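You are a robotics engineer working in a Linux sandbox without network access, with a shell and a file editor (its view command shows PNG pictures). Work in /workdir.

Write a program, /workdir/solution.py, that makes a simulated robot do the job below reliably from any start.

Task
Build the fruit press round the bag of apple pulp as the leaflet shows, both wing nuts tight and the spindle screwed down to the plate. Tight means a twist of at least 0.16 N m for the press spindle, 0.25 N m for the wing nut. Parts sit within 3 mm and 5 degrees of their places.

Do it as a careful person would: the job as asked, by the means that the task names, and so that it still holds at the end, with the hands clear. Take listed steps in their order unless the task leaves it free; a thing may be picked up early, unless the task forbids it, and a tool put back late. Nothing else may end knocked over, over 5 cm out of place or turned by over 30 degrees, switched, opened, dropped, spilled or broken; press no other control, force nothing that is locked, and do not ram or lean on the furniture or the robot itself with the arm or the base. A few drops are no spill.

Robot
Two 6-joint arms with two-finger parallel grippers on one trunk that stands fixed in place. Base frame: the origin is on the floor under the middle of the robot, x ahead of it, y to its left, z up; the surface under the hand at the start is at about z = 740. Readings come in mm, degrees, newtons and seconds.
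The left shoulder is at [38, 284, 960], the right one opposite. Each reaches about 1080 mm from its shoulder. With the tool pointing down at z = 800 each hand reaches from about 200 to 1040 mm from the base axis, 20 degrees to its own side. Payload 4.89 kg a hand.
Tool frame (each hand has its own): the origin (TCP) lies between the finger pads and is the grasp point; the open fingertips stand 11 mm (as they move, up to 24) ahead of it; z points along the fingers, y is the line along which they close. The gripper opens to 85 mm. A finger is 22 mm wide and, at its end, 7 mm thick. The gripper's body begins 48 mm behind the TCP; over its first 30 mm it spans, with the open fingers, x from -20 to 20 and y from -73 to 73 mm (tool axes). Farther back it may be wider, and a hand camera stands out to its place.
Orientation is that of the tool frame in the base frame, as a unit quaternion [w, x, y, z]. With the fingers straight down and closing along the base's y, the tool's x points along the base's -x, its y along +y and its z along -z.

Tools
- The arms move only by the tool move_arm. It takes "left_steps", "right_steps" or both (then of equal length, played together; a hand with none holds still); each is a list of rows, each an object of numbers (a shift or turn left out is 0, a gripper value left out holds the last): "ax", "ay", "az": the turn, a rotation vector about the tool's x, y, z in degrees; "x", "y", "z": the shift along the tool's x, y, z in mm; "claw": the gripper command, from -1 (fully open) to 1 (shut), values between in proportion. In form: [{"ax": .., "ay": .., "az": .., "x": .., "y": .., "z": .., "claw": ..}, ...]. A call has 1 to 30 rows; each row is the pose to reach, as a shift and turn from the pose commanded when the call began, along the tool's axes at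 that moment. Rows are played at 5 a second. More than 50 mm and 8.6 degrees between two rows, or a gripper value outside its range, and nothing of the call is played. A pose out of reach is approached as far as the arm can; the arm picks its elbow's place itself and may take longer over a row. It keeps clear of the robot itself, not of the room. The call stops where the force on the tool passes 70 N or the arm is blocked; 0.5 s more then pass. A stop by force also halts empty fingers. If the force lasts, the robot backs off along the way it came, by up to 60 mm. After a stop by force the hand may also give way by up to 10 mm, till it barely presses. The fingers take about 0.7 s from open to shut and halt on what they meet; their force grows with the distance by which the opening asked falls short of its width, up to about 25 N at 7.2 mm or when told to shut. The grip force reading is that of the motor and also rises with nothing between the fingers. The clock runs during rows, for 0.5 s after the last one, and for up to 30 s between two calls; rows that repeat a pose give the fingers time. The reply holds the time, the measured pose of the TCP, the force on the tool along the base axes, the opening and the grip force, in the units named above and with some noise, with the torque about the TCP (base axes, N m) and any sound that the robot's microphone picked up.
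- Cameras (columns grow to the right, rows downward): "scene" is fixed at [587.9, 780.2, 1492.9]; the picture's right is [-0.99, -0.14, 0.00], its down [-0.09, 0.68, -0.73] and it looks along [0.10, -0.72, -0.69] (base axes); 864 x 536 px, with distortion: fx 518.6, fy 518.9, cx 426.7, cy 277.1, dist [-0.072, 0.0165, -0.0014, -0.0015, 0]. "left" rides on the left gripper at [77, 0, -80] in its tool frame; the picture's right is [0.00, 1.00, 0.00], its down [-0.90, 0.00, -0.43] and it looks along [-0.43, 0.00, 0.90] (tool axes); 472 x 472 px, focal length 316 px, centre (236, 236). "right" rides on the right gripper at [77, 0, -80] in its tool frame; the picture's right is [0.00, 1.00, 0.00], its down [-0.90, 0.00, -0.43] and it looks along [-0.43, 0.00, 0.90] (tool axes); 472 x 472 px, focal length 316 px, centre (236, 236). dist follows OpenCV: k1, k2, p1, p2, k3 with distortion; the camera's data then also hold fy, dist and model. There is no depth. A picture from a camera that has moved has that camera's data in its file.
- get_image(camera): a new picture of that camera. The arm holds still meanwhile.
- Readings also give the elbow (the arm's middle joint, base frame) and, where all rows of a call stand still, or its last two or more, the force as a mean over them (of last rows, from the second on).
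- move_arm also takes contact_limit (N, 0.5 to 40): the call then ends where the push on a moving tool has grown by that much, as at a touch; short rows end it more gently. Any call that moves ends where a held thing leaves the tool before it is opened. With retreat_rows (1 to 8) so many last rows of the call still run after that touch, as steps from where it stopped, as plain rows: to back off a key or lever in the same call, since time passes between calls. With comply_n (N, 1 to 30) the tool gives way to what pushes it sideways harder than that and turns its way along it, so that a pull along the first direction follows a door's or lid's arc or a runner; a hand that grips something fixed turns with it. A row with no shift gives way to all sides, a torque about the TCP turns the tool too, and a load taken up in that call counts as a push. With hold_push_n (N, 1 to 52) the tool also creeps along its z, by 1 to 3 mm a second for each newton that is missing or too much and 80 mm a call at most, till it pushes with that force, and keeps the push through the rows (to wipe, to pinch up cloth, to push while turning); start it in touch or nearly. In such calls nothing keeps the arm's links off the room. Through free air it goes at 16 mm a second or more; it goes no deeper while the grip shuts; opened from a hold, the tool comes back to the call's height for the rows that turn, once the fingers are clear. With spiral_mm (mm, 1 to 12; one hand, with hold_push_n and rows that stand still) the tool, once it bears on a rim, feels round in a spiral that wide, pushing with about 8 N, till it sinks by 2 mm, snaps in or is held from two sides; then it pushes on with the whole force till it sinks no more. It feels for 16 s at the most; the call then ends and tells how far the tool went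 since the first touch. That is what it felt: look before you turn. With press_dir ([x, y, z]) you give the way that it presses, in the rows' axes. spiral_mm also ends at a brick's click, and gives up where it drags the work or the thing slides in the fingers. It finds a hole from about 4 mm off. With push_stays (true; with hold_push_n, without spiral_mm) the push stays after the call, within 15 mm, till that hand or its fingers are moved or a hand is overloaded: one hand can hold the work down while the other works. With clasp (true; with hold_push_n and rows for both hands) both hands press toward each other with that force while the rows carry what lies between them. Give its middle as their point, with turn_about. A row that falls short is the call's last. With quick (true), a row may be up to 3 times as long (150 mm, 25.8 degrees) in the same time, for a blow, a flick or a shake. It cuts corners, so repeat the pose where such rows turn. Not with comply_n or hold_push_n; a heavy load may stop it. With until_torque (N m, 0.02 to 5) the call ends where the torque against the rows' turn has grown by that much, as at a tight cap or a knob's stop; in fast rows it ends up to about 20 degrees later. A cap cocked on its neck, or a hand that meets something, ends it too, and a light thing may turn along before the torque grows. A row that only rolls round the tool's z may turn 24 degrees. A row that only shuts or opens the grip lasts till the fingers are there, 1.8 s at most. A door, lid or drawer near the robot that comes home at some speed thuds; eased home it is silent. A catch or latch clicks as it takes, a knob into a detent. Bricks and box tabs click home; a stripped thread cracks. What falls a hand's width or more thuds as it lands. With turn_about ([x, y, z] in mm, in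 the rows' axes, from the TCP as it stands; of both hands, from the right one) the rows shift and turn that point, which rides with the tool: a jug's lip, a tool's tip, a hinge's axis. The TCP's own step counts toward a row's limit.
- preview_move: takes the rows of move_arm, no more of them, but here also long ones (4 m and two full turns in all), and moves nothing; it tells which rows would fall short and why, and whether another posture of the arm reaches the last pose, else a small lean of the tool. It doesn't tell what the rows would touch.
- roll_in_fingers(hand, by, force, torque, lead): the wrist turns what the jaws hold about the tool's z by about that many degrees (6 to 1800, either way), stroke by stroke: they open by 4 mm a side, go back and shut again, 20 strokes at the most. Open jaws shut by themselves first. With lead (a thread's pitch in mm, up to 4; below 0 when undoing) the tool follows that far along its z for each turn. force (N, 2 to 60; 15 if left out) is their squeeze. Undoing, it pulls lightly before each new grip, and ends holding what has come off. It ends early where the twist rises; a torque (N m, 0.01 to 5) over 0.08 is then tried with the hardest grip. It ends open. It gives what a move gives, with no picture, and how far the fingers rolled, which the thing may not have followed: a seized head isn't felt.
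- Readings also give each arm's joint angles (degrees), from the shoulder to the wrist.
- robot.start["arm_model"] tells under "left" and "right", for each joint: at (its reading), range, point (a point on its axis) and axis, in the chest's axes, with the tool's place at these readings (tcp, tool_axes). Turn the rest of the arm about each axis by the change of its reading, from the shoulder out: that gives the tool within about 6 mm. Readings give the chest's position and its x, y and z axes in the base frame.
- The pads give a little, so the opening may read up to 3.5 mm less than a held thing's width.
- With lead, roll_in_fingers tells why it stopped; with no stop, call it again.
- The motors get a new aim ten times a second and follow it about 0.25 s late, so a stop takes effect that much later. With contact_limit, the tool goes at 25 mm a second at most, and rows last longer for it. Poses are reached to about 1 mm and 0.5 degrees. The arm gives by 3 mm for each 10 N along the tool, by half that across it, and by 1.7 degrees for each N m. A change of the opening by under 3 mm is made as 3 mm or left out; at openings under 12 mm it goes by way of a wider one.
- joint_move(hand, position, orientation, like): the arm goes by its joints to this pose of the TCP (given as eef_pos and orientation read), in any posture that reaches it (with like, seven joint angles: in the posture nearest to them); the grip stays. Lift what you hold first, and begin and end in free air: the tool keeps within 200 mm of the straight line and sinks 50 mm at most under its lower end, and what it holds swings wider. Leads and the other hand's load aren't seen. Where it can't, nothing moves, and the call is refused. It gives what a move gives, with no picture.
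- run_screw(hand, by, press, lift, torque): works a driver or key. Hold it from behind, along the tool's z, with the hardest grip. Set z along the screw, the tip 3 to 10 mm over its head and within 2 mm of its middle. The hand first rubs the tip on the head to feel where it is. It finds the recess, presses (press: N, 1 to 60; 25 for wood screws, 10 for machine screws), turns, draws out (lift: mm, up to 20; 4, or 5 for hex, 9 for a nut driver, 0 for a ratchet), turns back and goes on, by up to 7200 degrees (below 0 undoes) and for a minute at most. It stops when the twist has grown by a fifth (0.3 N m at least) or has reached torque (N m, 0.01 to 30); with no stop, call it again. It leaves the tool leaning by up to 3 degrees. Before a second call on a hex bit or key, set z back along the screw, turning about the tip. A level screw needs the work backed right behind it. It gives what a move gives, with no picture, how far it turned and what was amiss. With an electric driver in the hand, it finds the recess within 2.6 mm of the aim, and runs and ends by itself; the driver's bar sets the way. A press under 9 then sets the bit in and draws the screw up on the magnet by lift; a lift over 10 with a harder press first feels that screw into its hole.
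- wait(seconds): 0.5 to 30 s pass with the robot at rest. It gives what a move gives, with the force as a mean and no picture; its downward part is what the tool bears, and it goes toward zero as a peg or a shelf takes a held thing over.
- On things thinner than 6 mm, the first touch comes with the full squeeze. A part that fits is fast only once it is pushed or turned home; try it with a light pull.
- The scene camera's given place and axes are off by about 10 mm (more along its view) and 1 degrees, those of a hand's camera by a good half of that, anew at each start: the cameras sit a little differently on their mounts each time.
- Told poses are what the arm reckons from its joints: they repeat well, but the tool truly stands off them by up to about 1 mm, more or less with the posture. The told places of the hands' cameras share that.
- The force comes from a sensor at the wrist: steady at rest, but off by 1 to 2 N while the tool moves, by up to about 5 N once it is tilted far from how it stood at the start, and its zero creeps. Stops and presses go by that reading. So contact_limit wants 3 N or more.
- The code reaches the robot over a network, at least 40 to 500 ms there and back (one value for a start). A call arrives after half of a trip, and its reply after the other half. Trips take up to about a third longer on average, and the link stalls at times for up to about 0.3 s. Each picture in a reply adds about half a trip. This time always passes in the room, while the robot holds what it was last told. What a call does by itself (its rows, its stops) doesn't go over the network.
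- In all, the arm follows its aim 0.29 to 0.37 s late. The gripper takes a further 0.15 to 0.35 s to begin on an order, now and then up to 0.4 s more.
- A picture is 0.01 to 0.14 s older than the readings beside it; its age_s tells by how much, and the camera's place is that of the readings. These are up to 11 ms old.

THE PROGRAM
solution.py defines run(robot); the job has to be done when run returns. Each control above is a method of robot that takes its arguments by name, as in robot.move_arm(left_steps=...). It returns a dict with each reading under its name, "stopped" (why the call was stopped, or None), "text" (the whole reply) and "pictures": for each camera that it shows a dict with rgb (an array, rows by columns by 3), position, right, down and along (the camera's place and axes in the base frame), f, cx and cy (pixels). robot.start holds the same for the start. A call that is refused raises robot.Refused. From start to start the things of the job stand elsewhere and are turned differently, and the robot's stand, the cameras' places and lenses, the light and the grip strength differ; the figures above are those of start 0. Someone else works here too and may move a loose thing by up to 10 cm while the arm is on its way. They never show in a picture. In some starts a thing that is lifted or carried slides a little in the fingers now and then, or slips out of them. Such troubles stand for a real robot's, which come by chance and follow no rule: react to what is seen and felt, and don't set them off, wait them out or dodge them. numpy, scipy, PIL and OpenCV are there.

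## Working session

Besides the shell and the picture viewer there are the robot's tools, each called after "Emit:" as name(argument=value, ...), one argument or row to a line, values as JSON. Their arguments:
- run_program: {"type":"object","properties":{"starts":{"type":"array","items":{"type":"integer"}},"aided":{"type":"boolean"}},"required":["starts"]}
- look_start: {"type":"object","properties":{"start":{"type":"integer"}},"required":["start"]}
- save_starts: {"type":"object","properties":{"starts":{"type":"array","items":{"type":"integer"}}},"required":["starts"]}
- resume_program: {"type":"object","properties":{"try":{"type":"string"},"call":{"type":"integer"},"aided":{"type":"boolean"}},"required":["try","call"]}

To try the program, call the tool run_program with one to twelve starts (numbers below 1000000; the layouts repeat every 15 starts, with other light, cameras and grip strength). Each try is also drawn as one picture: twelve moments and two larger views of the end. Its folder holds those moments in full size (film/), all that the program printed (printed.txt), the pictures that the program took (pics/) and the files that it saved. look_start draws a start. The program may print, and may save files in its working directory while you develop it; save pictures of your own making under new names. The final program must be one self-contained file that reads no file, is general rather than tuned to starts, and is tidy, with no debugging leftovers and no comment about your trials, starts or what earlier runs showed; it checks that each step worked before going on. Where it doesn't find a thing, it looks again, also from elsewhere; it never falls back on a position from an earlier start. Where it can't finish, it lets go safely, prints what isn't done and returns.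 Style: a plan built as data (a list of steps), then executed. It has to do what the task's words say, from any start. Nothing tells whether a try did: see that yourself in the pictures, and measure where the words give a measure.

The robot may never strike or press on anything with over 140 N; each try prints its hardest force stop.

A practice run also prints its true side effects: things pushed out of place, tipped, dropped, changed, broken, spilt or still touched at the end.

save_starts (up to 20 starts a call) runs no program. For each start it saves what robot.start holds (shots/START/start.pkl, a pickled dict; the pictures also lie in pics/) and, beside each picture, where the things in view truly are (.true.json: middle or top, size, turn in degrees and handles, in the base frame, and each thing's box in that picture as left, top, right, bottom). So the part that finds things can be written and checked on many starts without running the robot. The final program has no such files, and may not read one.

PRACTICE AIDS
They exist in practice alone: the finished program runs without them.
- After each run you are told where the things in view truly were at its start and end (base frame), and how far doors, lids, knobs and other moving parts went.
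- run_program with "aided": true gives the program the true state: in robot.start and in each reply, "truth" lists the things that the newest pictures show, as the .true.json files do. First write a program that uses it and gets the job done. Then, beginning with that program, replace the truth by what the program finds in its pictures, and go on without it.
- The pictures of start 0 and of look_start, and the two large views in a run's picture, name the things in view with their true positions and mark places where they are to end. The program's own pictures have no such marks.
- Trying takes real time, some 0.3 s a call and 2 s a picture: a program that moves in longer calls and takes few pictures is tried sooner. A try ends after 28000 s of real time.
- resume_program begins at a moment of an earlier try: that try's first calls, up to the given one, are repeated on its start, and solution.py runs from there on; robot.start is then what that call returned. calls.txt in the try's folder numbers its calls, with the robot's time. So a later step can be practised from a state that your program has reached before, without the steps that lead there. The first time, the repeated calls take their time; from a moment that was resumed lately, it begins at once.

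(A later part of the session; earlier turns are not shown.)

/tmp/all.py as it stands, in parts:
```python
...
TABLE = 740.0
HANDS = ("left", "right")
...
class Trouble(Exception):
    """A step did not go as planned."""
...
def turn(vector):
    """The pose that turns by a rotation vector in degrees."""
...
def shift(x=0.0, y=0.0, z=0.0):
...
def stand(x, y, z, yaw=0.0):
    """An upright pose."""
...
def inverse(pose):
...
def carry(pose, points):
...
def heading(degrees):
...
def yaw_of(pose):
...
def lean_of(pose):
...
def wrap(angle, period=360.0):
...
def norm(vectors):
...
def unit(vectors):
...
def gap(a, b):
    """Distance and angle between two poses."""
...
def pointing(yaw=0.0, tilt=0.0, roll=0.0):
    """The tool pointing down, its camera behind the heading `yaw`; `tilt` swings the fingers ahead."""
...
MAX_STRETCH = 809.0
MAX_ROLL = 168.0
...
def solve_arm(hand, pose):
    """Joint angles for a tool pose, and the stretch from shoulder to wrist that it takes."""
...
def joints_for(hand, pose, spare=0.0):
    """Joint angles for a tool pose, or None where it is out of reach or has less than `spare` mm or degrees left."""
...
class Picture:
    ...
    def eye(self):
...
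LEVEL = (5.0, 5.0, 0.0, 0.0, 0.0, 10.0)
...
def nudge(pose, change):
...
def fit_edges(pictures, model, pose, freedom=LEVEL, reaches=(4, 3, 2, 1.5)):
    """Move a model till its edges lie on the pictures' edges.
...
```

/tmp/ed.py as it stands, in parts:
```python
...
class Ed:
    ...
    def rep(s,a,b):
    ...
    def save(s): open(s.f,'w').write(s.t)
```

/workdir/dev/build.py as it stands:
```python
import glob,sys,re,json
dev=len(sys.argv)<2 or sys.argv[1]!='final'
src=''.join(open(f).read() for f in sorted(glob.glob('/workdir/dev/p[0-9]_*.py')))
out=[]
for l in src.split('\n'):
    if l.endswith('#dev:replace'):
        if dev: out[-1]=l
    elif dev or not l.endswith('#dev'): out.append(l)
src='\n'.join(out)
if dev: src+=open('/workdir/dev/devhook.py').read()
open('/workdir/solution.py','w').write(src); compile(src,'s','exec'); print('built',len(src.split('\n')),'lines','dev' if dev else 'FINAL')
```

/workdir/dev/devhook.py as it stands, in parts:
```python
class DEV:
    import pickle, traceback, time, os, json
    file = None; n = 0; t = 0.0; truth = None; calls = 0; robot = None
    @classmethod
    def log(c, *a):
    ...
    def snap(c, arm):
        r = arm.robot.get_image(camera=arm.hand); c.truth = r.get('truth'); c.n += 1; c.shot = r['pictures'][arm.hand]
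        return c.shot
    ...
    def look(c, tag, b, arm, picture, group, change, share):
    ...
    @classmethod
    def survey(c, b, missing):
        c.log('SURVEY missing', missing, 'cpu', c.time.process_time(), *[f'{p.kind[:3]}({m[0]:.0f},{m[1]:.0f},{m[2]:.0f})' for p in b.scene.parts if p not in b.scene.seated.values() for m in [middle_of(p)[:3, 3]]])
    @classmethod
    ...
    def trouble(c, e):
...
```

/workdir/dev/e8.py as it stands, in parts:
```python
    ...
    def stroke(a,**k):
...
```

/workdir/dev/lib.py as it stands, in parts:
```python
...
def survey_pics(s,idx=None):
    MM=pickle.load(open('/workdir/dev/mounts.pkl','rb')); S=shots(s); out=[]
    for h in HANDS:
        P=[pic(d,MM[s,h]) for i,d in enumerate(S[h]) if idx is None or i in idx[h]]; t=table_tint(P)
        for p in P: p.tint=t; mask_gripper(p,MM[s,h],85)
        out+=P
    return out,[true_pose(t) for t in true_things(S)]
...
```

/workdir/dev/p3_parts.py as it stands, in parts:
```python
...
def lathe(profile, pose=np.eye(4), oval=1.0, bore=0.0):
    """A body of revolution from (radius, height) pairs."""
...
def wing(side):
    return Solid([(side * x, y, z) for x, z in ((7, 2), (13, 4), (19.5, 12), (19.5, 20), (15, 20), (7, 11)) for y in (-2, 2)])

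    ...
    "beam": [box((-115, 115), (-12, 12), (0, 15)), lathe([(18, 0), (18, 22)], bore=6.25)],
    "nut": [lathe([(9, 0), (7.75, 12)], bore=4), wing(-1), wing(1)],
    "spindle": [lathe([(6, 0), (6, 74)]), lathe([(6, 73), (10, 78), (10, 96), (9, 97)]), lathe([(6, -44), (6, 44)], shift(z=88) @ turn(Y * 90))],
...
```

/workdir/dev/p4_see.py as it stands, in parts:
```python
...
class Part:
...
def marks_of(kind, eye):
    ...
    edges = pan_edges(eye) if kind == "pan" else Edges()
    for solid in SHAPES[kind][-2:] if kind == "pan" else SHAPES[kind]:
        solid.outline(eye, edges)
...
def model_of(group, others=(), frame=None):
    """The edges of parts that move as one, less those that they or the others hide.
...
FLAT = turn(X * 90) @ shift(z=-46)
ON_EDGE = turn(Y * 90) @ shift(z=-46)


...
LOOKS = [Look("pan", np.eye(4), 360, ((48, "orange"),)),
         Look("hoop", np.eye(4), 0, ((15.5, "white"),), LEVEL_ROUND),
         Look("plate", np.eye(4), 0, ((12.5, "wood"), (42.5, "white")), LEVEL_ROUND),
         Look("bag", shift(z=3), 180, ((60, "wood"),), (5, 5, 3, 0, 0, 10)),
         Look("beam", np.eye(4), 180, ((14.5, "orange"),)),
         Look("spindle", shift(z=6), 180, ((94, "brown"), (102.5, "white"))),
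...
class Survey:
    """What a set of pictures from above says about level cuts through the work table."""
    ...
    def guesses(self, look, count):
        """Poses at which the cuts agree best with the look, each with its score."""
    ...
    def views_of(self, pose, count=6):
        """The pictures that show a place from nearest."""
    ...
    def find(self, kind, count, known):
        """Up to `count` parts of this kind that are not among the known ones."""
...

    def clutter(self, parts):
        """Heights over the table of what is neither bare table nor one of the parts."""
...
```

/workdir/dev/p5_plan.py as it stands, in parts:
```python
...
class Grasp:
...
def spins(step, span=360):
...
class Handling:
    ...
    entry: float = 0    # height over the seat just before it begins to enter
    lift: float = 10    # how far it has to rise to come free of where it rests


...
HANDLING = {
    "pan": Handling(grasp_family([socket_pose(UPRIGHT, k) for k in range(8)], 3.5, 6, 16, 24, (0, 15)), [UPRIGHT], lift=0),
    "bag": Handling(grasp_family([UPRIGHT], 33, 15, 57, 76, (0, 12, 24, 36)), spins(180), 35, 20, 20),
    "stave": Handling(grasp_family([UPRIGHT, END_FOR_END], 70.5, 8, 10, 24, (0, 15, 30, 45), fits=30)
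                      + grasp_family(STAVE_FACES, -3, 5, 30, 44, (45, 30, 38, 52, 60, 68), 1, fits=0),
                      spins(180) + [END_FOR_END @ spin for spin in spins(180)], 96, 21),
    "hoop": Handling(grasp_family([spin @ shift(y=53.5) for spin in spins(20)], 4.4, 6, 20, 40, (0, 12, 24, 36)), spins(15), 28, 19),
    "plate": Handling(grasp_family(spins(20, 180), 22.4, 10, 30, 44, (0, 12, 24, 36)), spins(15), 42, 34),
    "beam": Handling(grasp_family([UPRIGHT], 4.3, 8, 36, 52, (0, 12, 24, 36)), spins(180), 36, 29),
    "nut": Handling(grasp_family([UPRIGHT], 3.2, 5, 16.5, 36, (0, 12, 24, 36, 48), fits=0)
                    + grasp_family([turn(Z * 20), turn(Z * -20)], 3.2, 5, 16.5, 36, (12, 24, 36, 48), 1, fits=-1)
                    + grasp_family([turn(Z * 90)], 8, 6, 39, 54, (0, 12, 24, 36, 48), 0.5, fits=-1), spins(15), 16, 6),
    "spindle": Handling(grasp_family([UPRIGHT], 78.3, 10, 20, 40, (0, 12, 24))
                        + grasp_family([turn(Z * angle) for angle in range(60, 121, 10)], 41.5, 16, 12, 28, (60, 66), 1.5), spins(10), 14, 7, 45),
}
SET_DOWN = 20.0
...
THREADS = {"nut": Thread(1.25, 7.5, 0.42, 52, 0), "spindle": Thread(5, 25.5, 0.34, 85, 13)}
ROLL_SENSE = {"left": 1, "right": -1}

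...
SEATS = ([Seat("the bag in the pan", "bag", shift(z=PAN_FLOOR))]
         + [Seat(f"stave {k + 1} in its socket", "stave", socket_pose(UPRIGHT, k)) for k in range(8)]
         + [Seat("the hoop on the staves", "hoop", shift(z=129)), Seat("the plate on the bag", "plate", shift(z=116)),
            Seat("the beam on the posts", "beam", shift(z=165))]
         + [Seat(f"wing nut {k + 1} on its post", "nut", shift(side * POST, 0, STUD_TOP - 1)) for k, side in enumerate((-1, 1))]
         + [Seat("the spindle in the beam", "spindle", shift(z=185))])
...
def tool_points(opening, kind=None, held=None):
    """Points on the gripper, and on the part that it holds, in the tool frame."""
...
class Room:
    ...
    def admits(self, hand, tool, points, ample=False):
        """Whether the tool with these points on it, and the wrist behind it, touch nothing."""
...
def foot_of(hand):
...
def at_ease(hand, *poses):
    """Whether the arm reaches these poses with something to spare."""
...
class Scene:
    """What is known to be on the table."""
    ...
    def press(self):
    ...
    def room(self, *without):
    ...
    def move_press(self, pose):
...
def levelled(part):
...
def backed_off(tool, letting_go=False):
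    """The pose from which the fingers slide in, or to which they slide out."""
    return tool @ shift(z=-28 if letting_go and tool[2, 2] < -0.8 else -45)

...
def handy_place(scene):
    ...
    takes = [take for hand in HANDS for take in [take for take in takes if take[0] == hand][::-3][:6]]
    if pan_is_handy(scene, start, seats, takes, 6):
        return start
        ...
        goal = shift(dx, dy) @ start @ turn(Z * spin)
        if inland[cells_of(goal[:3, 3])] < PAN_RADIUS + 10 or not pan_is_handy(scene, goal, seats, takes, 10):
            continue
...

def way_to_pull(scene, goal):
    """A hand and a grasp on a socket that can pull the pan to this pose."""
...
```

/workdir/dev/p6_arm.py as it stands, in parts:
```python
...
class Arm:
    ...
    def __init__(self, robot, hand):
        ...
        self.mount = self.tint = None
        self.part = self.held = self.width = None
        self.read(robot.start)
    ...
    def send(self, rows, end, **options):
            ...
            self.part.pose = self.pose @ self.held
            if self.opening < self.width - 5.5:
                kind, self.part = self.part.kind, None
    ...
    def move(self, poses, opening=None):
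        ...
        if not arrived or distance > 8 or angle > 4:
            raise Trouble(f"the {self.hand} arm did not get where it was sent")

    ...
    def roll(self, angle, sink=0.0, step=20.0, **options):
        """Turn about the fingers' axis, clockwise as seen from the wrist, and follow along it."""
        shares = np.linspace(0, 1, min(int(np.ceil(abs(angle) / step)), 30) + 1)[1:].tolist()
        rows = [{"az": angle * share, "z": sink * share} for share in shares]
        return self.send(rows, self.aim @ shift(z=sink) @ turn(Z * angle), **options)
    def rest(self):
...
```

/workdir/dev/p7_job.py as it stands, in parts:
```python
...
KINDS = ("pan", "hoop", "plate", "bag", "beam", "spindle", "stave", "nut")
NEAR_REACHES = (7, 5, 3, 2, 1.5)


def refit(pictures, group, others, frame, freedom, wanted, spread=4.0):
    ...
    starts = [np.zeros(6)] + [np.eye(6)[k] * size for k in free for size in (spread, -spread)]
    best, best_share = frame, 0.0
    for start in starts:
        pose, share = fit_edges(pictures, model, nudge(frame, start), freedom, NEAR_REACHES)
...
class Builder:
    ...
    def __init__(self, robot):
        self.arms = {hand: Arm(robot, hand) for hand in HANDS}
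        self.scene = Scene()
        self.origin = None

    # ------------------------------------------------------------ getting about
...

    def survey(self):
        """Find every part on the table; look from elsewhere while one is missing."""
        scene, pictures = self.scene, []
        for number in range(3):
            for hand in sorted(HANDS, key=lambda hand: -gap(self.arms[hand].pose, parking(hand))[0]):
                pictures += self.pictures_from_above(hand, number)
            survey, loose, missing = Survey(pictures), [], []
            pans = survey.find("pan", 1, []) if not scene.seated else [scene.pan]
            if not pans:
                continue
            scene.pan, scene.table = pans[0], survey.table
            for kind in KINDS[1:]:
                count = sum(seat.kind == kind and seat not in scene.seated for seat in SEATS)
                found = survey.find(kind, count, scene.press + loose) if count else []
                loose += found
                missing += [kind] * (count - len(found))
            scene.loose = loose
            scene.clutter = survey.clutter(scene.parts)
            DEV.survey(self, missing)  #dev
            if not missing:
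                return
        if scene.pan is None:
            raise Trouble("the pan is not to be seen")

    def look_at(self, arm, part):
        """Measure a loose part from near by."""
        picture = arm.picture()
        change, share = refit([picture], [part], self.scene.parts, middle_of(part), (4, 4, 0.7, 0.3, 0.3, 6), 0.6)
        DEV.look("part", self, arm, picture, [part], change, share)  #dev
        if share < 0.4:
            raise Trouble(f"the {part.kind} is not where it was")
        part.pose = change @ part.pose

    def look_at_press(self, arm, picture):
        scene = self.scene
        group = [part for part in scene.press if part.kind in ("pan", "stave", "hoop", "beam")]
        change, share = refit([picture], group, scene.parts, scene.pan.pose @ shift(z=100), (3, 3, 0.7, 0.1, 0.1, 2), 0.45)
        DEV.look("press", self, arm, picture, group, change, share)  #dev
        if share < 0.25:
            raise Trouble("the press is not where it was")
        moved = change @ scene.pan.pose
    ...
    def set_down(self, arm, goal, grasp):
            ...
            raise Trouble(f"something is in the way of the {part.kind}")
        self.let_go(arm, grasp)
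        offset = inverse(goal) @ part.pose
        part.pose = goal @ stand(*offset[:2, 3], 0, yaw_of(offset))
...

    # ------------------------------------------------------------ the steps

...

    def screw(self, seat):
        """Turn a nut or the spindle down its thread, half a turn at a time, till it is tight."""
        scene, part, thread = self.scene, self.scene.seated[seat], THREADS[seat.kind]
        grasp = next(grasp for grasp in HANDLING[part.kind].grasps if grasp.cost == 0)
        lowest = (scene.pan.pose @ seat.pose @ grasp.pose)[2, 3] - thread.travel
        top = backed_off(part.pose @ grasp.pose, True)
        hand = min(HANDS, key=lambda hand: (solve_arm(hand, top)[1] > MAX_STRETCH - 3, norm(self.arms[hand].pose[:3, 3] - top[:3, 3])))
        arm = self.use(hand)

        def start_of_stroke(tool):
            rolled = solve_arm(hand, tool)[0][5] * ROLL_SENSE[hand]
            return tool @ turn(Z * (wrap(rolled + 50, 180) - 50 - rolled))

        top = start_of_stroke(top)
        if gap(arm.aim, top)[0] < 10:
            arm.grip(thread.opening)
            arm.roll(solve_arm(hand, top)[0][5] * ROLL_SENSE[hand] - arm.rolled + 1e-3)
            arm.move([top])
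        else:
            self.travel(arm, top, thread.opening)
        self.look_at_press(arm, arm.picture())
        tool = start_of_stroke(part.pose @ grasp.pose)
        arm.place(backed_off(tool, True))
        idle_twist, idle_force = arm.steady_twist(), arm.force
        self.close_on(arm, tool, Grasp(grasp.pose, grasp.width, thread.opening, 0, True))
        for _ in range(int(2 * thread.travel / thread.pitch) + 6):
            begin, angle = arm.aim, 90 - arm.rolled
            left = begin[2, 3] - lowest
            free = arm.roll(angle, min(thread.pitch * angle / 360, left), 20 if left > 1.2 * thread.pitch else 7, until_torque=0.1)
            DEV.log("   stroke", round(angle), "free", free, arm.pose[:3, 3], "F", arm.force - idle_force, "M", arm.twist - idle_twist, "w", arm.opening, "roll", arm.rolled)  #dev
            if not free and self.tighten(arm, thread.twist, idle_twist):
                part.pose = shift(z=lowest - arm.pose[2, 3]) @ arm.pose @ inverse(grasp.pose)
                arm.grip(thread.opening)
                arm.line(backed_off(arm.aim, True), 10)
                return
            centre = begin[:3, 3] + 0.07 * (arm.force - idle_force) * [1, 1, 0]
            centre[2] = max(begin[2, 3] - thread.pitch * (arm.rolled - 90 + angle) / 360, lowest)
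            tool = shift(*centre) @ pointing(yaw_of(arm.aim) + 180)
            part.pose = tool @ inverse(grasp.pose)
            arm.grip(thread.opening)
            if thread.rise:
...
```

View /tmp/a.png

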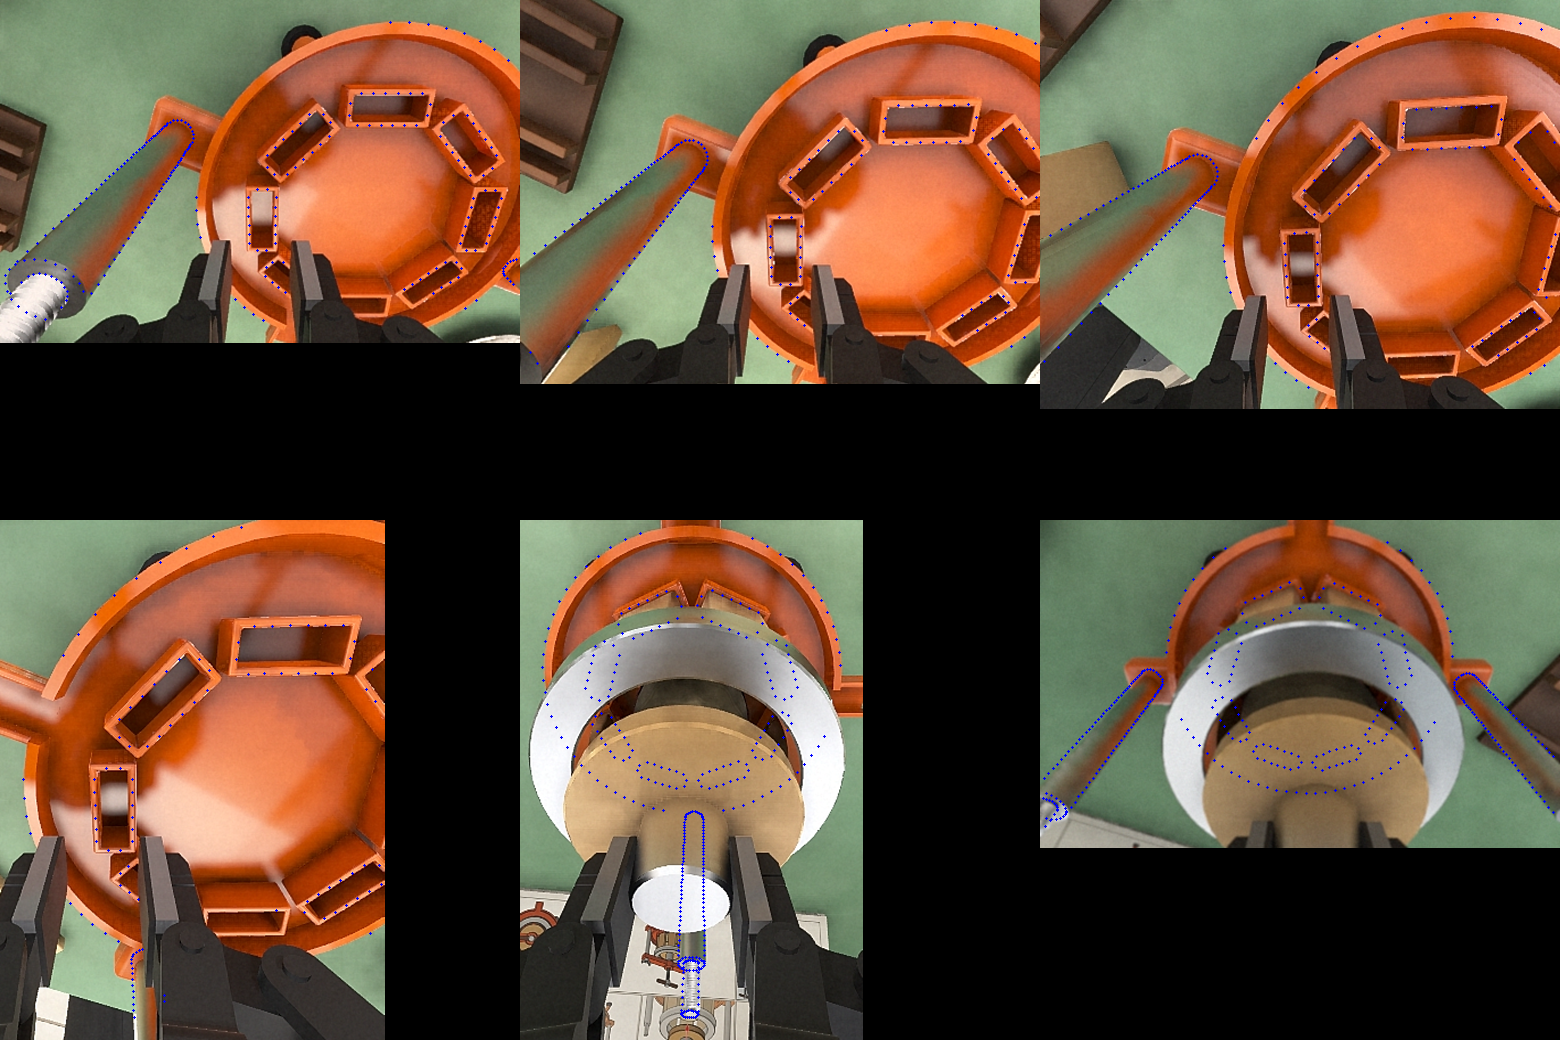

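```bash
cd /workdir/dev; cat ed.py; python - <<'E'
from ed import Ed
Ed('p3_parts.py').rep("((7, 2), (13, 4), (19.5, 12), (19.5, 20), (15, 20), (7, 11)) for y in (-2, 2)])","((7, 2), (10.8, 5), (18.5, 12.2), (19.2, 16), (18.5, 20), (16, 19.7), (7, 11.5)) for y in (-1.9, 1.9)], step=2)")\
 .rep('lathe([(9, 0), (7.75, 12)], bore=4)','lathe([(8.8, 0), (7.65, 11.8)], bore=4.1)').save()
Ed('p4_see.py').rep("SHAPES[kind][-2:] if","SHAPES[kind][-4:] if").rep("ON_EDGE = turn(Y * 90) @ shift(z=-46)\n","").rep('''    def clutter(self, parts):''','''    def find_press(self, press):
        """The pose of a partly built press: near where it was, or else where the pan shows now."""
        before, options = press[0].pose, []
        model = model_of(press)
        for guess in [before] + [guess for _, guess in self.guesses(LOOKS[0], 2)]:
            guess = stand(*guess[:2, 3], TABLE, yaw_of(before) + wrap(yaw_of(guess) - yaw_of(before), 180))
            options.append(fit_edges(self.views_of(guess), model, guess, LEVEL, (8, 6, 4, 3, 2, 1.5)))
            if options[-1][1] > 0.45:
                break
        return max(options, key=lambda option: option[1])[0]

    def find_near(self, seat, known):
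        """A part that lies in this place, or a little over or beside it; or None."""
        views, best, best_share = self.views_of(seat.pose), None, 0.4
        model = model_of([seat], known)
        for offset in [(0, 0, z) for z in (0, 8, 16, 24)] + [(*heading(angle)[:2] * 7, z) for angle in range(0, 360, 60) for z in (0, 20)]:
            pose, share = fit_edges(views, model, seat.pose @ shift(*offset), (5, 5, 5, 4, 4, 8), (6, 4, 3, 2, 1.5))
            if share > best_share + 0.05:
                best, best_share = Part(seat.kind, pose), share
            if best_share > 0.7:
                break
        return best

    def clutter(self, parts):''').save()
e=Ed('p5_plan.py')
e.rep('''    lift: float = 10    # how far it has to rise to come free of where it rests
''','''    home: float = 0     # a part that stops no higher than this over its seat has gone in
    guides: tuple = ()  # what shows best where the seat is
    lift: float = 10    # how far it has to rise to come free of where it rests
''')
e.rep("spins(180), 35, 20, 20)",'spins(180), 42, 26, 22, ("pan",), 20)')
e.rep("for spin in spins(180)], 96, 21)",'for spin in spins(180)], 100, 21, 7, ("pan",))')
e.rep("spins(15), 28, 19)",'spins(15), 34, 19, 6, ("pan", "stave"))')
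e.rep("spins(15), 42, 34)",'spins(15), 46, 34, 14, ("pan", "hoop"))')
e.rep("spins(180), 36, 29)",'spins(180), 40, 29, 6)')
e.rep("spins(15), 16, 6)",'spins(15), 16, 6, 9, ("pan", "beam"))')
e.rep("spins(10), 14, 7, 45)",'spins(10), 18, 7, 10, ("beam",), 45)')
e.rep('{"left": 1, "right": -1}','{"left": -1, "right": 1}')
e.rep("not pan_is_handy(scene, goal, seats, takes, 10)","not pan_is_handy(scene, goal, seats, takes, 18)")
e.rep("if pan_is_handy(scene, start, seats, takes, 6):","if pan_is_handy(scene, start, seats, takes, 7):")
e.rep('''def way_to_pull(scene, goal):''','''def view_of_press(room, hand, pan):
    """A tool pose from which the camera sees both posts, side by side."""
    middle = carry(pan, 165 * Z)
    axis = np.cross(unit((middle - foot_of(hand)) * [1, 1, 0]), Z)
    for tilt, distance in itertools.product(range(0, 41, 10), (110, 160)):
        poses = [shift(*middle) @ turn(axis * tilt) @ pointing(yaw_of(pan) + spin) @ shift(z=-distance) for spin in (90, -90)]
        poses = [pose for pose in poses if at_ease(hand, pose) and room.admits(hand, pose, tool_points(85), True)]
        if poses:
            return min(poses, key=lambda pose: abs(solve_arm(hand, pose)[0][5]))
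    raise Trouble(f"the {hand} camera cannot get over the press")


def way_to_pull(scene, goal):''')
e.save()
e=Ed('p6_arm.py')
e.rep("self.part = self.held = self.width = None","self.part = self.held = self.grasp = self.origin = None")
e.rep("self.width - 5.5","self.grasp.width - 5.5")
e.rep('''            raise Trouble(f"the {self.hand} arm did''','''            DEV.log("   MOVE FAILED", arrived, distance, angle, self.stopped, self.pose[:3, 3], poses[-1][:3, 3], self.force, self.opening)  #dev
            raise Trouble(f"the {self.hand} arm did''')
e.rep('''        shares = np.linspace(0, 1, min(int(np.ceil(abs(angle) / step)), 30) + 1)[1:].tolist()
''','''        if abs(self.rolled + angle) > MAX_ROLL:
            raise Trouble(f"the {self.hand} wrist cannot roll so far")
        shares = np.linspace(0, 1, int(np.clip(np.ceil(abs(angle) / step), 1, 30)) + 1)[1:].tolist()
''')
e.save()
E
python - <<'E'
s=open('/workdir/dev/p7_job.py').read()
a=s.index('    def survey(self):'); b=s.index('    # ------------------------------------------------------------ the steps')
new='''    def survey(self):
        """Find every part on the table; look from elsewhere while one is missing."""
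        scene, pictures = self.scene, []
        for number in range(3):
            for hand in sorted(HANDS, key=lambda hand: -gap(self.arms[hand].pose, parking(hand))[0]):
                pictures += self.pictures_from_above(hand, number)
            survey = Survey(pictures)
            if scene.seated:
                scene.move_press(survey.find_press(scene.press))
            else:
                scene.pan = next(iter(survey.find("pan", 1, [])), None)
            if scene.pan is None:
                continue
            scene.table, scene.loose, missing = survey.table, [], []
            for kind in KINDS[1:]:
                seats = [seat for seat in SEATS if seat.kind == kind and seat not in scene.seated]
                found = survey.find(kind, len(seats), scene.parts) if seats else []
                scene.loose += found
                if len(found) < len(seats) and not self.find_at_seat(survey, seats[0]):
                    missing.append(kind)
            scene.clutter = survey.clutter(scene.parts)
            DEV.survey(self, missing, pictures)  #dev
            if not missing:
                return
        if scene.pan is None:
            raise Trouble("the pan is not to be seen")

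    def find_at_seat(self, survey, seat):
        """Whether the part that was last on its way lies in its seat or near it."""
        scene = self.scene
        if seat is not next(seat for seat in SEATS if seat not in scene.seated):
            return False
        part = survey.find_near(Part(seat.kind, scene.pan.pose @ seat.pose), scene.parts)
        if part:
            scene.loose.append(part)
            self.accept(part, seat)
        return part is not None

    def accept(self, part, seat):
        """Count a part as seated if it has been seen to sit true; else it stays a loose part."""
        scene = self.scene
        place = scene.pan.pose @ seat.pose
        offset = min((inverse(place @ twin) @ part.pose for twin in HANDLING[part.kind].twins[:4]), key=lean_of)
        aside, above = np.split(middle_of(part)[:3, 3] - middle_of(Part(part.kind, place))[:3, 3], [2])
        askew = abs(wrap(yaw_of(offset), 180)) if len(HANDLING[part.kind].twins) <= 4 else 0
        DEV.log("   accept?", aside, above, lean_of(offset), askew)  #dev
        if norm(aside) < (2.2 if part.kind in ("bag", "plate") else 3) and abs(above[0]) < 4 and max(lean_of(offset), askew) < 4.5:
            part.pose = place @ turn(Z * yaw_of(offset) * (part.kind in THREADS))
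            scene.loose.remove(part)
            scene.seated[seat] = part

    def look_at(self, arm, part, freedom=(4, 4, 0.7, 0.3, 0.3, 6)):
        """Measure a part from near by."""
        picture = arm.picture()
        change, share = refit([picture], [part], self.scene.parts, middle_of(part), freedom, 0.6)
        DEV.look("part", self, arm, picture, [part], change, share)  #dev
        if share < 0.4:
            raise Trouble(f"the {part.kind} is not where it should be")
        part.pose = change @ part.pose

    def look_at_press(self, arm, picture, guides=("pan",)):
        """Measure where the press is; its turn is taken from the picture only while the sockets or both posts show."""
        scene = self.scene
        group = [part for part in scene.press if part.kind in guides]
        spin = 2 if arm.part is None and guides == ("pan",) or arm.part and arm.part.kind in ("bag", "stave") else 0
        change, share = refit([picture], group, scene.parts, scene.pan.pose @ shift(z=100), (3, 3, 0.7, 0, 0, spin), 0.45)
        DEV.look("press", self, arm, picture, group, change, share)  #dev
        if share < 0.25:
            raise Trouble("the press is not where it was")
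        scene.move_press(change @ scene.pan.pose)

    def measure_press(self, arm):
        self.travel(arm, view_of_press(self.scene.room(), arm.hand, self.scene.pan.pose), 85)
        picture = arm.picture()
        self.look_at_press(arm, picture)
        return picture

    def look_in_hand(self, arm, picture):
        """Measure how the part sits in the fingers: as it was taken, unless it has clearly slid down or swung."""
        part = arm.part
        if part.kind == "bag":
            return
        tool = picture.pose @ inverse(arm.mount)
        part.pose = tool @ arm.held
        frame = stand(*carry(tool, 14 * Z), yaw_of(tool @ turn(Z * 90)) - 90)
        model = model_of([part], (), frame)
        droop = 3 if part.kind == "hoop" else 0
        best, best_share = fit_edges([picture], model, frame, (1.5, 0.3, 0, droop, 0, 1.5), NEAR_REACHES)
        plain_share = best_share
        for slide, swing in [(3, 0), (7, 0), (11, 0), (0, 4), (0, -4)] if plain_share < 0.85 else ():
            pose, share = fit_edges([picture], model, nudge(frame, [0, 0, -slide, 0, swing, 0]), (1.5, 0.3, 2, droop, abs(swing), 1.5), NEAR_REACHES)
            if share > max(plain_share + 0.1, best_share + 0.03):
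                best, best_share = pose, share
        DEV.look("hand", self, arm, picture, [part], best @ inverse(frame), best_share)  #dev
        if best_share > 0.3:
            part.pose = best @ inverse(frame) @ part.pose
            arm.held = inverse(tool) @ part.pose

    # ------------------------------------------------------------ taking and putting

    def close_on(self, arm, tool, grasp):
        """Slide the open fingers in and shut them; they must meet nothing on the way, and then the right width."""
        back = arm.aim
        arm.place(tool @ shift(z=-38) if gap(back, tool)[0] > 40 else back)
        if arm.line(tool, 5, contact_limit=5) or gap(arm.pose, tool)[0] < 2.5:
            arm.grip(0)
            DEV.log("   gripped", arm.opening, "of", grasp.width, "at", (inverse(tool) @ arm.pose)[:3, 3], "F", arm.force)  #dev
            if abs(arm.opening - grasp.width) < 4.5:
                return
            arm.grip(grasp.opening)
        arm.line(back)
        raise Trouble("the fingers did not get their hold")

    def take(self, arm, part, grasp):
        tool = levelled(part) @ grasp.pose
        self.travel(arm, backed_off(tool), grasp.opening)
        for _ in range(3):
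            self.look_at(arm, part)
            planned, tool = tool, levelled(part) @ grasp.pose
            if joints_for(arm.hand, tool) is None or joints_for(arm.hand, backed_off(tool)) is None:
                raise Trouble(f"the {part.kind} has moved out of reach")
            if gap(planned, tool)[0] < 3 and gap(planned, tool)[1] < 4:
                break
            arm.move([backed_off(tool)])
        self.close_on(arm, tool, grasp)
        slip = (inverse(arm.pose) @ tool)[:3, 3]
        arm.part, arm.grasp, arm.origin = part, grasp, levelled(part)
        arm.held = shift(slip[0], 0, slip[2]) @ inverse(tool) @ arm.origin
        if not arm.line(drawn_out(self.scene.room(part), Part(part.kind, arm.origin), arm.aim), 8):
            raise Trouble(f"the {part.kind} does not come free")

    def let_go(self, arm, opening):
        arm.part = None
        arm.grip(opening)
        arm.line(backed_off(arm.aim, True), 10)

    def tool_for(self, arm, goal, exact):
        """The tool pose that brings the held part to the goal; unless exact, at any turn about its upright axis."""
        spin = 0 if exact else yaw_of(arm.grasp.pose @ arm.held)
        return goal @ turn(Z * spin) @ inverse(arm.held)

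    def lower(self, arm, tool, home):
        """Go down till the part bears on something, and nudge it again while it gives; tells how far short of the pose it is."""
        for _ in range(3):
            before = arm.pose[2, 3]
            arm.line(shift(z=-4) @ tool, 2.5, contact_limit=4)
            short = arm.pose[2, 3] - tool[2, 3]
            DEV.log("   lowered", arm.pose[:3, 3] - tool[:3, 3], bool(arm.stopped), "F", arm.force)  #dev
            if short < min(home, 2.5) or before - arm.pose[2, 3] < 1.2:
                break
        return short

    def feel_in(self, arm, tool, home):
        """Press lightly and circle till the part sinks; tells how far short of the pose it is."""
        for _ in range(3):
            before = arm.pose[2, 3]
            arm.send([{}] * 3, arm.aim, hold_push_n=8, spiral_mm=3, press_dir=(-arm.aim[2, :3]).tolist())
            short = arm.pose[2, 3] - tool[2, 3]
            DEV.log("   felt", arm.pose[:3, 3] - tool[:3, 3], "F", arm.force)  #dev
            if short < home or before - arm.pose[2, 3] < 3:
                break
        return short

    def set_down(self, arm, goal):
        """Put the held part on the table."""
        part = arm.part
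        over = max(SET_DOWN, HANDLING[part.kind].lift)
        self.travel(arm, shift(z=over) @ self.tool_for(arm, goal, False))
        self.look_in_hand(arm, arm.picture())
        tool = self.tool_for(arm, goal, False)
        arm.place(shift(z=over) @ tool)
        if self.lower(arm, tool, 16) > 16 and part.kind == "spindle":
            self.feel_in(arm, tool, 16)
        self.let_go(arm, arm.grasp.opening)
        offset = inverse(goal) @ part.pose
        part.pose = goal @ stand(*offset[:2, 3], 0, yaw_of(offset))

    def caught(self, arm, hanging):
        """Whether a thread holds the part against a light pull; a nut is given a fifth of a turn first."""
        if arm.part.kind == "nut":
            arm.line(shift(z=-1) @ arm.aim)
            arm.roll(72, step=12)
        step = 1.2 if arm.aim[2, 2] < -0.8 else 0.7
        for _ in range(5):
            arm.play([shift(z=step) @ arm.aim] * 3)
            DEV.log("   pull", hanging - arm.force[2])  #dev
            if hanging - arm.force[2] > 2:
                arm.play([shift(z=-step) @ arm.aim])
                return True
        return False

    def insert(self, arm, leg):
        """Put the held part into its seat: look, lower it, and where it bears on a rim try again a little aside."""
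        scene, kind, handling = self.scene, leg.part.kind, HANDLING[leg.part.kind]
        place = inverse(scene.pan.pose) @ leg.goal

        def tool():
            pose = self.tool_for(arm, scene.pan.pose @ place, len(handling.twins) <= 4)
            if joints_for(arm.hand, shift(z=handling.entry) @ pose) is None:
                raise Trouble(f"the seat of the {kind} is out of reach")
            return pose

        def line_up(height):
            picture = arm.picture()
            self.look_in_hand(arm, picture)
            if handling.guides:
                self.look_at_press(arm, picture, handling.guides)
            arm.place(shift(z=max(height, arm.aim[2, 3] - tool()[2, 3] - 1)) @ tool())

        def rise(by):
            arm.line(shift(z=by) @ arm.aim, 4)

        self.travel(arm, shift(z=handling.over) @ tool())
        for feeling in (False, True):
            line_up(handling.over)
            if not arm.line(shift(z=handling.entry) @ tool(), 4, contact_limit=4):
                rise(5)
            line_up(handling.entry)
            arm.rest()
            hanging = arm.force[2]
            for aside in PECKS[:1] if feeling and kind not in THREADS else PECKS * (1 + feeling):
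                goal = shift(*aside) @ tool()
                if aside.any():
                    arm.place(shift(z=arm.aim[2, 3] - goal[2, 3]) @ goal)
                short = self.lower(arm, goal, handling.home)
                if short > handling.home and (feeling or short < handling.entry - 10):
                    short = self.feel_in(arm, goal, handling.home)
                if short < handling.home and (kind not in THREADS or self.caught(arm, hanging)):
                    return
                rise(max(handling.entry - 1 - arm.aim[2, 3] + goal[2, 3], 3))
            rise(max(handling.over - arm.aim[2, 3] + tool()[2, 3], 1))
        raise Trouble(f"the {kind} does not go into its seat")

    def carry_out(self, leg):
        DEV.log("LEG", leg.part.kind, leg.hand, "tilt", round(180 - lean_of(leg.part.pose @ leg.grasp.pose)), "w", leg.grasp.width, leg.part.pose[:3, 3], "->", leg.seat.name if leg.seat else leg.goal[:3, 3])  #dev
        arm, part = self.use(leg.hand), leg.part
        if leg.seat and not HANDLING[part.kind].guides:
            self.measure_press(arm)
        self.take(arm, part, leg.grasp)
        if leg.seat is None:
            return self.set_down(arm, leg.goal)
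        self.insert(arm, leg)
        self.let_go(arm, leg.grasp.opening)
        seat = self.scene.pan.pose @ leg.seat.pose
        part.pose = seat @ turn(Z * yaw_of(inverse(seat) @ part.pose) * (part.kind in THREADS))
        self.look_at(arm, part, (2, 2, 1, 1, 1, 3) if part.kind in ("stave", "hoop", "beam") else (2, 2, 0.5, 0, 0, 3))
        self.accept(part, leg.seat)

'''
s=s[:a]+new+s[b:]
s=s.replace("NEAR_REACHES = (7, 5, 3, 2, 1.5)\n","NEAR_REACHES = (7, 5, 3, 2, 1.5)\nPECKS = np.vstack([np.zeros(3), 1.3 * heading(np.array([0, 180, 60, 240, 120, 300]))])\n")
s=s.replace("        self.scene = Scene()\n        self.origin = None\n","        self.scene = Scene()\n")
s=s.replace("self.let_go(arm, grasp)\n            self.look_at_press","self.let_go(arm, grasp.opening)\n            self.look_at_press")
a=s.index('    def screw(self, seat):')
s=s[:a]+'''    def screw(self, seat):
        """Turn a nut or the spindle down its thread, half a turn at a time, till it is tight."""
        scene, part, thread = self.scene, self.scene.seated[seat], THREADS[seat.kind]
        grasp = next(grasp for grasp in HANDLING[part.kind].grasps if grasp.cost == 0)
        top = backed_off(part.pose @ grasp.pose, True)
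        arm = self.use(min(HANDS, key=lambda hand: (solve_arm(hand, top)[1] > MAX_STRETCH - 3, gap(self.arms[hand].pose, top)[0])))
        self.travel(arm, wound_back(arm.hand, top), thread.opening)
        self.look_at_press(arm, arm.picture(), HANDLING[part.kind].guides)
        axis = scene.pan.pose @ seat.pose
        lowest = (axis @ grasp.pose)[2, 3] - thread.travel
        self.look_at(arm, part, (1, 1, 1.5, 0, 0, 20))
        part.pose = stand(*axis[:2, 3], min(part.pose[2, 3], axis[2, 3]), yaw_of(part.pose))
        tool = wound_back(arm.hand, part.pose @ grasp.pose)
        arm.place(backed_off(tool, True))
        idle_twist, idle_force = arm.steady_twist(), arm.force
        self.close_on(arm, tool, Grasp(grasp.pose, grasp.width, thread.opening, 0, True))
        for _ in range(int(2 * thread.travel / thread.pitch) + 8):
            begin, rolled = arm.aim, arm.rolled
            left = max(begin[2, 3] - lowest, 0)
            free = arm.roll(90 - rolled, min(thread.pitch * (90 - rolled) / 360, left), 20 if left > 1.2 * thread.pitch else 7, until_torque=0.1)
            DEV.log("   stroke", round(90 - rolled), "free", free, arm.pose[:3, 3], "F", arm.force - idle_force, "M", arm.twist - idle_twist, "w", arm.opening, "roll", arm.rolled)  #dev
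            tight = not free and self.tighten(arm, thread.twist, idle_twist, idle_force)
            centre = begin[:3, 3] + 0.07 * (arm.force - idle_force) * [1, 1, 0]
            centre[2] = max(begin[2, 3] - thread.pitch * (arm.rolled - rolled) / 360, lowest)
            part.pose = shift(*centre) @ pointing(yaw_of(arm.aim) + 180) @ inverse(grasp.pose)
            if tight:
                self.let_go(arm, thread.opening)
                self.look_at(arm, part, (1, 1, 2, 0, 0, 20))
                DEV.log("   tight at", part.pose[2, 3] - axis[2, 3])  #dev
                if part.pose[2, 3] > axis[2, 3] - thread.travel + 4:
                    raise Trouble(f"the {part.kind} binds before it is down")
                return
            arm.grip(thread.opening)
            if thread.rise:
                arm.line(shift(z=thread.rise) @ part.pose @ grasp.pose)
            if arm.rolled > 25:
                arm.roll(-180)
            arm.line(shift(*centre) @ pointing(yaw_of(arm.aim) + 180), 6)
            arm.grip(0)
            if abs(arm.opening - grasp.width) > 6:
                raise Trouble(f"the fingers have lost the {part.kind}")
        raise Trouble(f"the {part.kind} does not get tight")

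    def tighten(self, arm, wanted, idle_twist, idle_force):
        """Turn on in small steps while the twist grows and the hand stays centred; tells whether it has reached what is wanted."""
        slack = 0
        while arm.rolled < MAX_ROLL - 10 and slack < 3 and norm((arm.force - idle_force)[:2]) < 11:
            arm.roll(3.5, step=2)
            twist = arm.steady_twist(2) - idle_twist
            DEV.log("   tighten", arm.rolled, "M", twist, "w", arm.opening, "F", arm.force - idle_force)  #dev
            if twist > wanted and arm.steady_twist() - idle_twist > 0.9 * wanted:
                return True
            slack = slack + 1 if twist < 0.1 else 0
        return False

    def inspect(self):
        """Look at the finished press from above: every part that shows must be in its place."""
        scene = self.scene
        arm = self.use(min(HANDS, key=lambda hand: gap(self.arms[hand].pose, scene.pan.pose)[0]))
        picture = self.measure_press(arm)
        for part in (part for part in scene.seated.values() if part.kind not in ("bag", "stave")):
            change, share = refit([picture], [part], scene.parts, middle_of(part), (2, 2, 1, 0, 0, 20 * (part.kind in THREADS)), 0.5)
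            DEV.look("final", self, arm, picture, [part], change, share)  #dev
            if share < 0.25:
                raise Trouble(f"the {part.kind} does not show in its place")

    def free_hands(self):
        """Put back what a hand still holds, and open fingers that are shut on the press."""
        for arm in self.arms.values():
            if arm.part:
                try:
                    self.set_down(arm, arm.origin)
                except Trouble:
                    if arm.part:
                        arm.line(shift(z=TABLE - carry(arm.aim, arm.points())[:, 2].min()) @ arm.aim, 4, contact_limit=4)
                        self.let_go(arm, arm.grasp.opening)
            elif arm.opening < 45:
                arm.grip(arm.opening + 10)

    def recover(self):
        self.free_hands()
        self.survey()

    def finish(self):
        self.free_hands()
        for arm in self.arms.values():
            self.park(arm)


def wound_back(hand, tool):
    """The tool turned by half turns till the wrist has room for a clockwise stroke."""
    rolled = solve_arm(hand, tool)[0][5] * ROLL_SENSE[hand]
    return tool @ turn(Z * (wrap(rolled + 50, 180) - 50 - rolled))


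@dataclass
class Step:
    name: str
    action: object
    arguments: tuple = ()


def steps_for(seat):
    put = Step(f"put {seat.name}", Builder.fit, (seat,))
    return [put, Step(f"tighten {seat.name}", Builder.screw, (seat,))] if seat.kind in THREADS else [put]


PLAN = [Step("find the parts", Builder.survey),
        Step("bring the pan within reach", Builder.bring_pan),
        *(step for seat in SEATS for step in steps_for(seat)),
        Step("check the finished press", Builder.inspect)]
TRIES = 4


def run(robot):
    builder = Builder(robot)
    plan = list(PLAN)
    plan = DEV.begin(robot, builder, plan)  #dev
    troubles = 0
    while plan and troubles < TRIES:
        try:
            if troubles:
                builder.recover()
            DEV.step(builder, plan)  #dev
            plan[0].action(builder, *plan[0].arguments)
            plan, troubles = plan[1:], 0
        except (Trouble, robot.Refused) as trouble:
            print(f"Trouble at '{plan[0].name}': {trouble}")
            DEV.trouble(trouble)  #dev
            troubles += 1
    try:
        builder.finish()
    except (Trouble, robot.Refused) as trouble:
        print(f"The hands could not be parked: {trouble}")
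    print("Not done: " + "; ".join(step.name for step in plan) if plan else "The press is built.")
'''
open('/workdir/dev/p7_job.py','w').write(s)
s=open('/workdir/dev/devhook.py').read()
s=s.replace("def survey(c, b, missing):\n","""def survey(c, b, missing, pictures):
        if c.t > 200:
            c.os.makedirs('looks', exist_ok=True)
            c.pickle.dump(dict(pics=[dict(png=cv2.imencode('.png', np.uint8(p.rgb))[1], pose=p.pose, focal=p.focal, centre=p.centre, tint=p.tint, clear=np.packbits(p.clear > 0.5)) for p in pictures[-24:]],
                               parts=[(q.kind, q.pose) for q in b.scene.parts], seated=len(b.scene.seated), truth=c.seen), open(f'looks/{c.n:03d}_survey.pkl', 'wb'))
""")
s=s.replace("c.n += 1; c.shot","c.seen = (c.seen + [c.truth])[-24:]; c.n += 1; c.shot").replace("calls = 0; robot = None","calls = 0; robot = None; seen = []")
open('/workdir/dev/devhook.py','w').write(s)
E
cd /workdir; python dev/build.py; cat dev/options.json; cat dev/t_plan.py | head -40
```

```text
import sys
class Ed:
    def __init__(s,f): s.f='/workdir/dev/'+f; s.t=open(s.f).read()
    def rep(s,a,b):
        assert s.t.count(a)==1,(s.t.count(a),a); s.t=s.t.replace(a,b); return s
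    def cut(s,a,b,new):
        i=s.t.index(a); j=s.t.index(b,i+1) if b else len(s.t); s.t=s.t[:i]+new+s.t[j:]; return s
    def save(s): open(s.f,'w').write(s.t)
built 1846 lines dev
{}
import sys; sys.path.insert(0,'/workdir/dev')
from lib import *
cv2.setNumThreads(1)
def scene_of(s):
    K,C,T,E=pickle.load(open(f'/tmp/found{s}.pkl','rb')); P=[Part(*k) for k in K]
    for p in P:
        if p.kind=='stave' and lean_of(p.pose)<5 and abs(p.pose[2,3]-TABLE)<3: p.pose[2,3]=TABLE
    return Scene(P[0],{},P[1:],C,T)
def tilt(T): return round(180-lean_of(T))
def do(sc,leg,at,o):
    room=sc.room(leg.part); g=leg.grasp; tool=levelled(leg.part)@g.pose; h=leg.hand
    n=len(route(sc.room(),h,at[h],backed_off(tool),tool_points(g.opening),45))
    over=HANDLING[leg.part.kind].over if leg.seat else SET_DOWN
    n+=len(route(room,h,drawn_out(room,leg.part,tool),shift(z=over)@leg.goal@g.pose,tool_points(g.width,leg.part.kind,inverse(g.pose)),40))
    at[h]=backed_off(leg.goal@g.pose,True); a,b=tilt(tool),tilt(leg.goal@g.pose)
    o.append(f"{leg.part.kind[:3]}{h[0].upper()}{a or ''}{'/%d'%b if a!=b else ''}"+('' if leg.seat else '>(%d,%d)'%tuple(leg.goal[:2,3])))
    leg.part.pose=leg.goal
    if leg.seat: sc.loose.remove(leg.part); sc.seated[leg.seat]=leg.part
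if __name__=='__main__':
  for s in map(int,sys.argv[1:]):
    sc=scene_of(s); o=[]; t=time.time(); at={h:MIRROR[h]@shift(520,560,1080)@pointing(0)@MIRROR[h] for h in HANDS}
    try:
        goal=handy_place(sc)
        for _ in range(8):
            leg=leg_out_of_the_way(sc,goal)
            if not leg: break
            do(sc,leg,at,o)
        if goal is not sc.pan.pose:
            h,g=way_to_pull(sc,goal); o.append(f'PULL{h[0]}{tilt(g.pose)} {(goal-sc.pan.pose)[:2,3]} {wrap(yaw_of(goal)-yaw_of(sc.pan.pose)):.0f}'); sc.move_press(goal)
        o.append(f'[{time.time()-t:.0f}s]')
        for seat in SEATS:
            for _ in range(4):
                if seat in sc.seated: break
                do(sc,next_leg(sc,seat),at,o)
    except Exception as e:
        import traceback; o.append('FAIL '+repr(e)+('' if isinstance(e,Trouble) else traceback.format_exc()))
    print(s,f'{time.time()-t:.0f}s',' '.join(o).replace('staL ','s '),flush=True)
```

```bash
cd /workdir/dev; python - <<'E'
from ed import Ed
Ed('p5_plan.py').rep("    return tool @ shift(z=-28 if letting_go and tool[2, 2] < -0.8 else -45)","    return tool @ shift(z=-70 if tool[2, 2] > -0.55 else -28 if letting_go and tool[2, 2] < -0.8 else -45)").save()
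e=Ed('p7_job.py')
e.rep('''    best, best_share = frame, 0.0
''','''    if freedom[5] >= 20:
        starts += [np.eye(6)[5] * spin for spin in (20, -20, 45, -45, 70, -70, 90)]
    best, best_share = frame, 0.0
''')
e.rep("self.scene.parts, middle_of(part), freedom, 0.6)","self.scene.parts, middle_of(part), freedom, 0.6 if freedom[5] < 20 else 0.75)")
e.rep('''        if self.lower(arm, tool, 16) > 16 and part.kind == "spindle":
            self.feel_in(arm, tool, 16)
''','''        if self.lower(arm, tool, 16) > 16:
            if goal is not arm.origin:
                raise Trouble(f"something is in the way of the {part.kind}")
            if part.kind == "spindle":
                self.feel_in(arm, tool, 16)
''')
e.rep('''        for _ in range(4):
            if seat in self.scene.seated:
                return
            self.carry_out(next_leg(self.scene, seat))
        raise Trouble(f"the {seat.kind} does not get to its seat")
''','''        for _ in range(4):
            if seat not in self.scene.seated:
                self.carry_out(next_leg(self.scene, seat))
        if seat not in self.scene.seated:
            raise Trouble(f"the {seat.kind} does not get to its seat")
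''')
e.save()
s=open('t_plan.py').read()
s=s.replace("    except Exception as e:","""        for h in HANDS:
            try: v=view_of_press(sc.room(),h,sc.pan.pose); o.append(f'V{tilt(v)}')
            except Trouble: o.append('Vnone')
    except Exception as e:""")
open('t_plan.py','w').write(s)
E
cd /workdir; python dev/build.py; export OMP_NUM_THREADS=1; (python dev/t_plan.py 0 1 2 3 4 5 6 7 > /tmp/pa.txt & python dev/t_plan.py 8 9 10 11 12 13 14 > /tmp/pb.txt; wait); cat /tmp/pa.txt /tmp/pb.txt | cut -c1-260
```

```text
built 1851 lines dev
0 15s PULLl15 [-70. -20.] 0 [6s] bagR12 s s s s s s s s hooL plaR24 beaR nutR nutL24>(855,70) nutL spiR V0 V0
1 9s PULLl0 [-90. -10.] 0 [2s] bagL12 s s s s s staL15 staL30 staL38/52>(855,205) s hooL plaR12 beaL nutR nutR>(885,-95) nutR spiR60 V0 V10
2 9s PULLl0 [-100.   20.] 0 [2s] bagL12 s s s s s staL15 staL45>(855,310) s staL52/38>(855,310) s hooL plaR12 beaR24 nutL nutL spiR60 V0 V20
3 10s PULLl0 [-20.   0.] 0 [2s] bagL12 s s s s s s s staL45>(915,190) s hooL plaR24 beaR12 nutL nutR spiR60 V0 V10
4 14s nutR>(690,-110) PULLl0 [-90.  50.] 0 [5s] bagR12 s s s s s s s staL45>(900,250) s hooL plaR12 beaR24 nutL nutL spiR24 V0 V10
5 11s staL45>(690,-95) PULLl0 [-50.  20.] 0 [3s] bagR12 s s s s s s s s hooL plaR12 beaR nutR>(690,-95) nutL nutL12>(690,-95) nutL spiR60 V0 V10
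6 9s [2s] bagR12 s s s s s s staR15 staL45>(855,70) s hooL plaL24 beaR nutR nutR24>(840,-140) nutR spiR V0 V0
7 30s staL>(675,-5) staR>(810,-80) PULLl0 [-100.   50.] -10 [22s] bagR12 s s s s s s staL15 staL22>(690,-5) s hooL plaR24 beaL24 nutL nutR12>(720,-35) nutL spiR24 V0 V10
8 18s staR>(720,-215) PULLl0 [-100.   10.] -10 [11s] bagR12 staR s staR s s s s staL30>(855,100) s hooL plaR beaR nutR nutR24>(810,-170) nutR spiR V0 V0
9 14s staL45>(675,130) PULLl0 [-80.  20.] 0 [7s] bagL12 s s s s s staL15 s staL45>(690,130) s hooL plaL12 beaL12 nutL nutR>(690,130) nutL spiR60 V0 V30
10 13s staL>(810,10) PULLl0 [-90.  30.] 0 [6s] bagL24>(915,295) bagL12 s s s s s s staL15 staL38/52>(915,340) s hooL plaL beaL12 nutL nutR12>(780,25) nutL spiR60 V0 V20
11 10s [2s] bagR12 s s s s s s s s hooL24 plaR24 beaL nutR nutR12>(690,-20) nutL spiR60 V0 V10
12 13s PULLl0 [-110.    0.] 40 [4s] bagL12 s s s s s s s s hooL plaR12 beaL nutL nutR24>(705,-50) nutL spiR24 V0 V10
13 21s staL>(690,-140) staR>(900,-155) PULLl0 [-60.  70.] 0 [15s] bagR12 s s s s staR s staL15 FAIL Trouble('no stave is to be had')
14 11s PULLl0 [-80.  40.] 0 [3s] bagL12 s s s s s s s s hooL plaR36 beaL nutR>(705,40) nutL nutR>(705,40) nutL spiR24 V0 V20
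```

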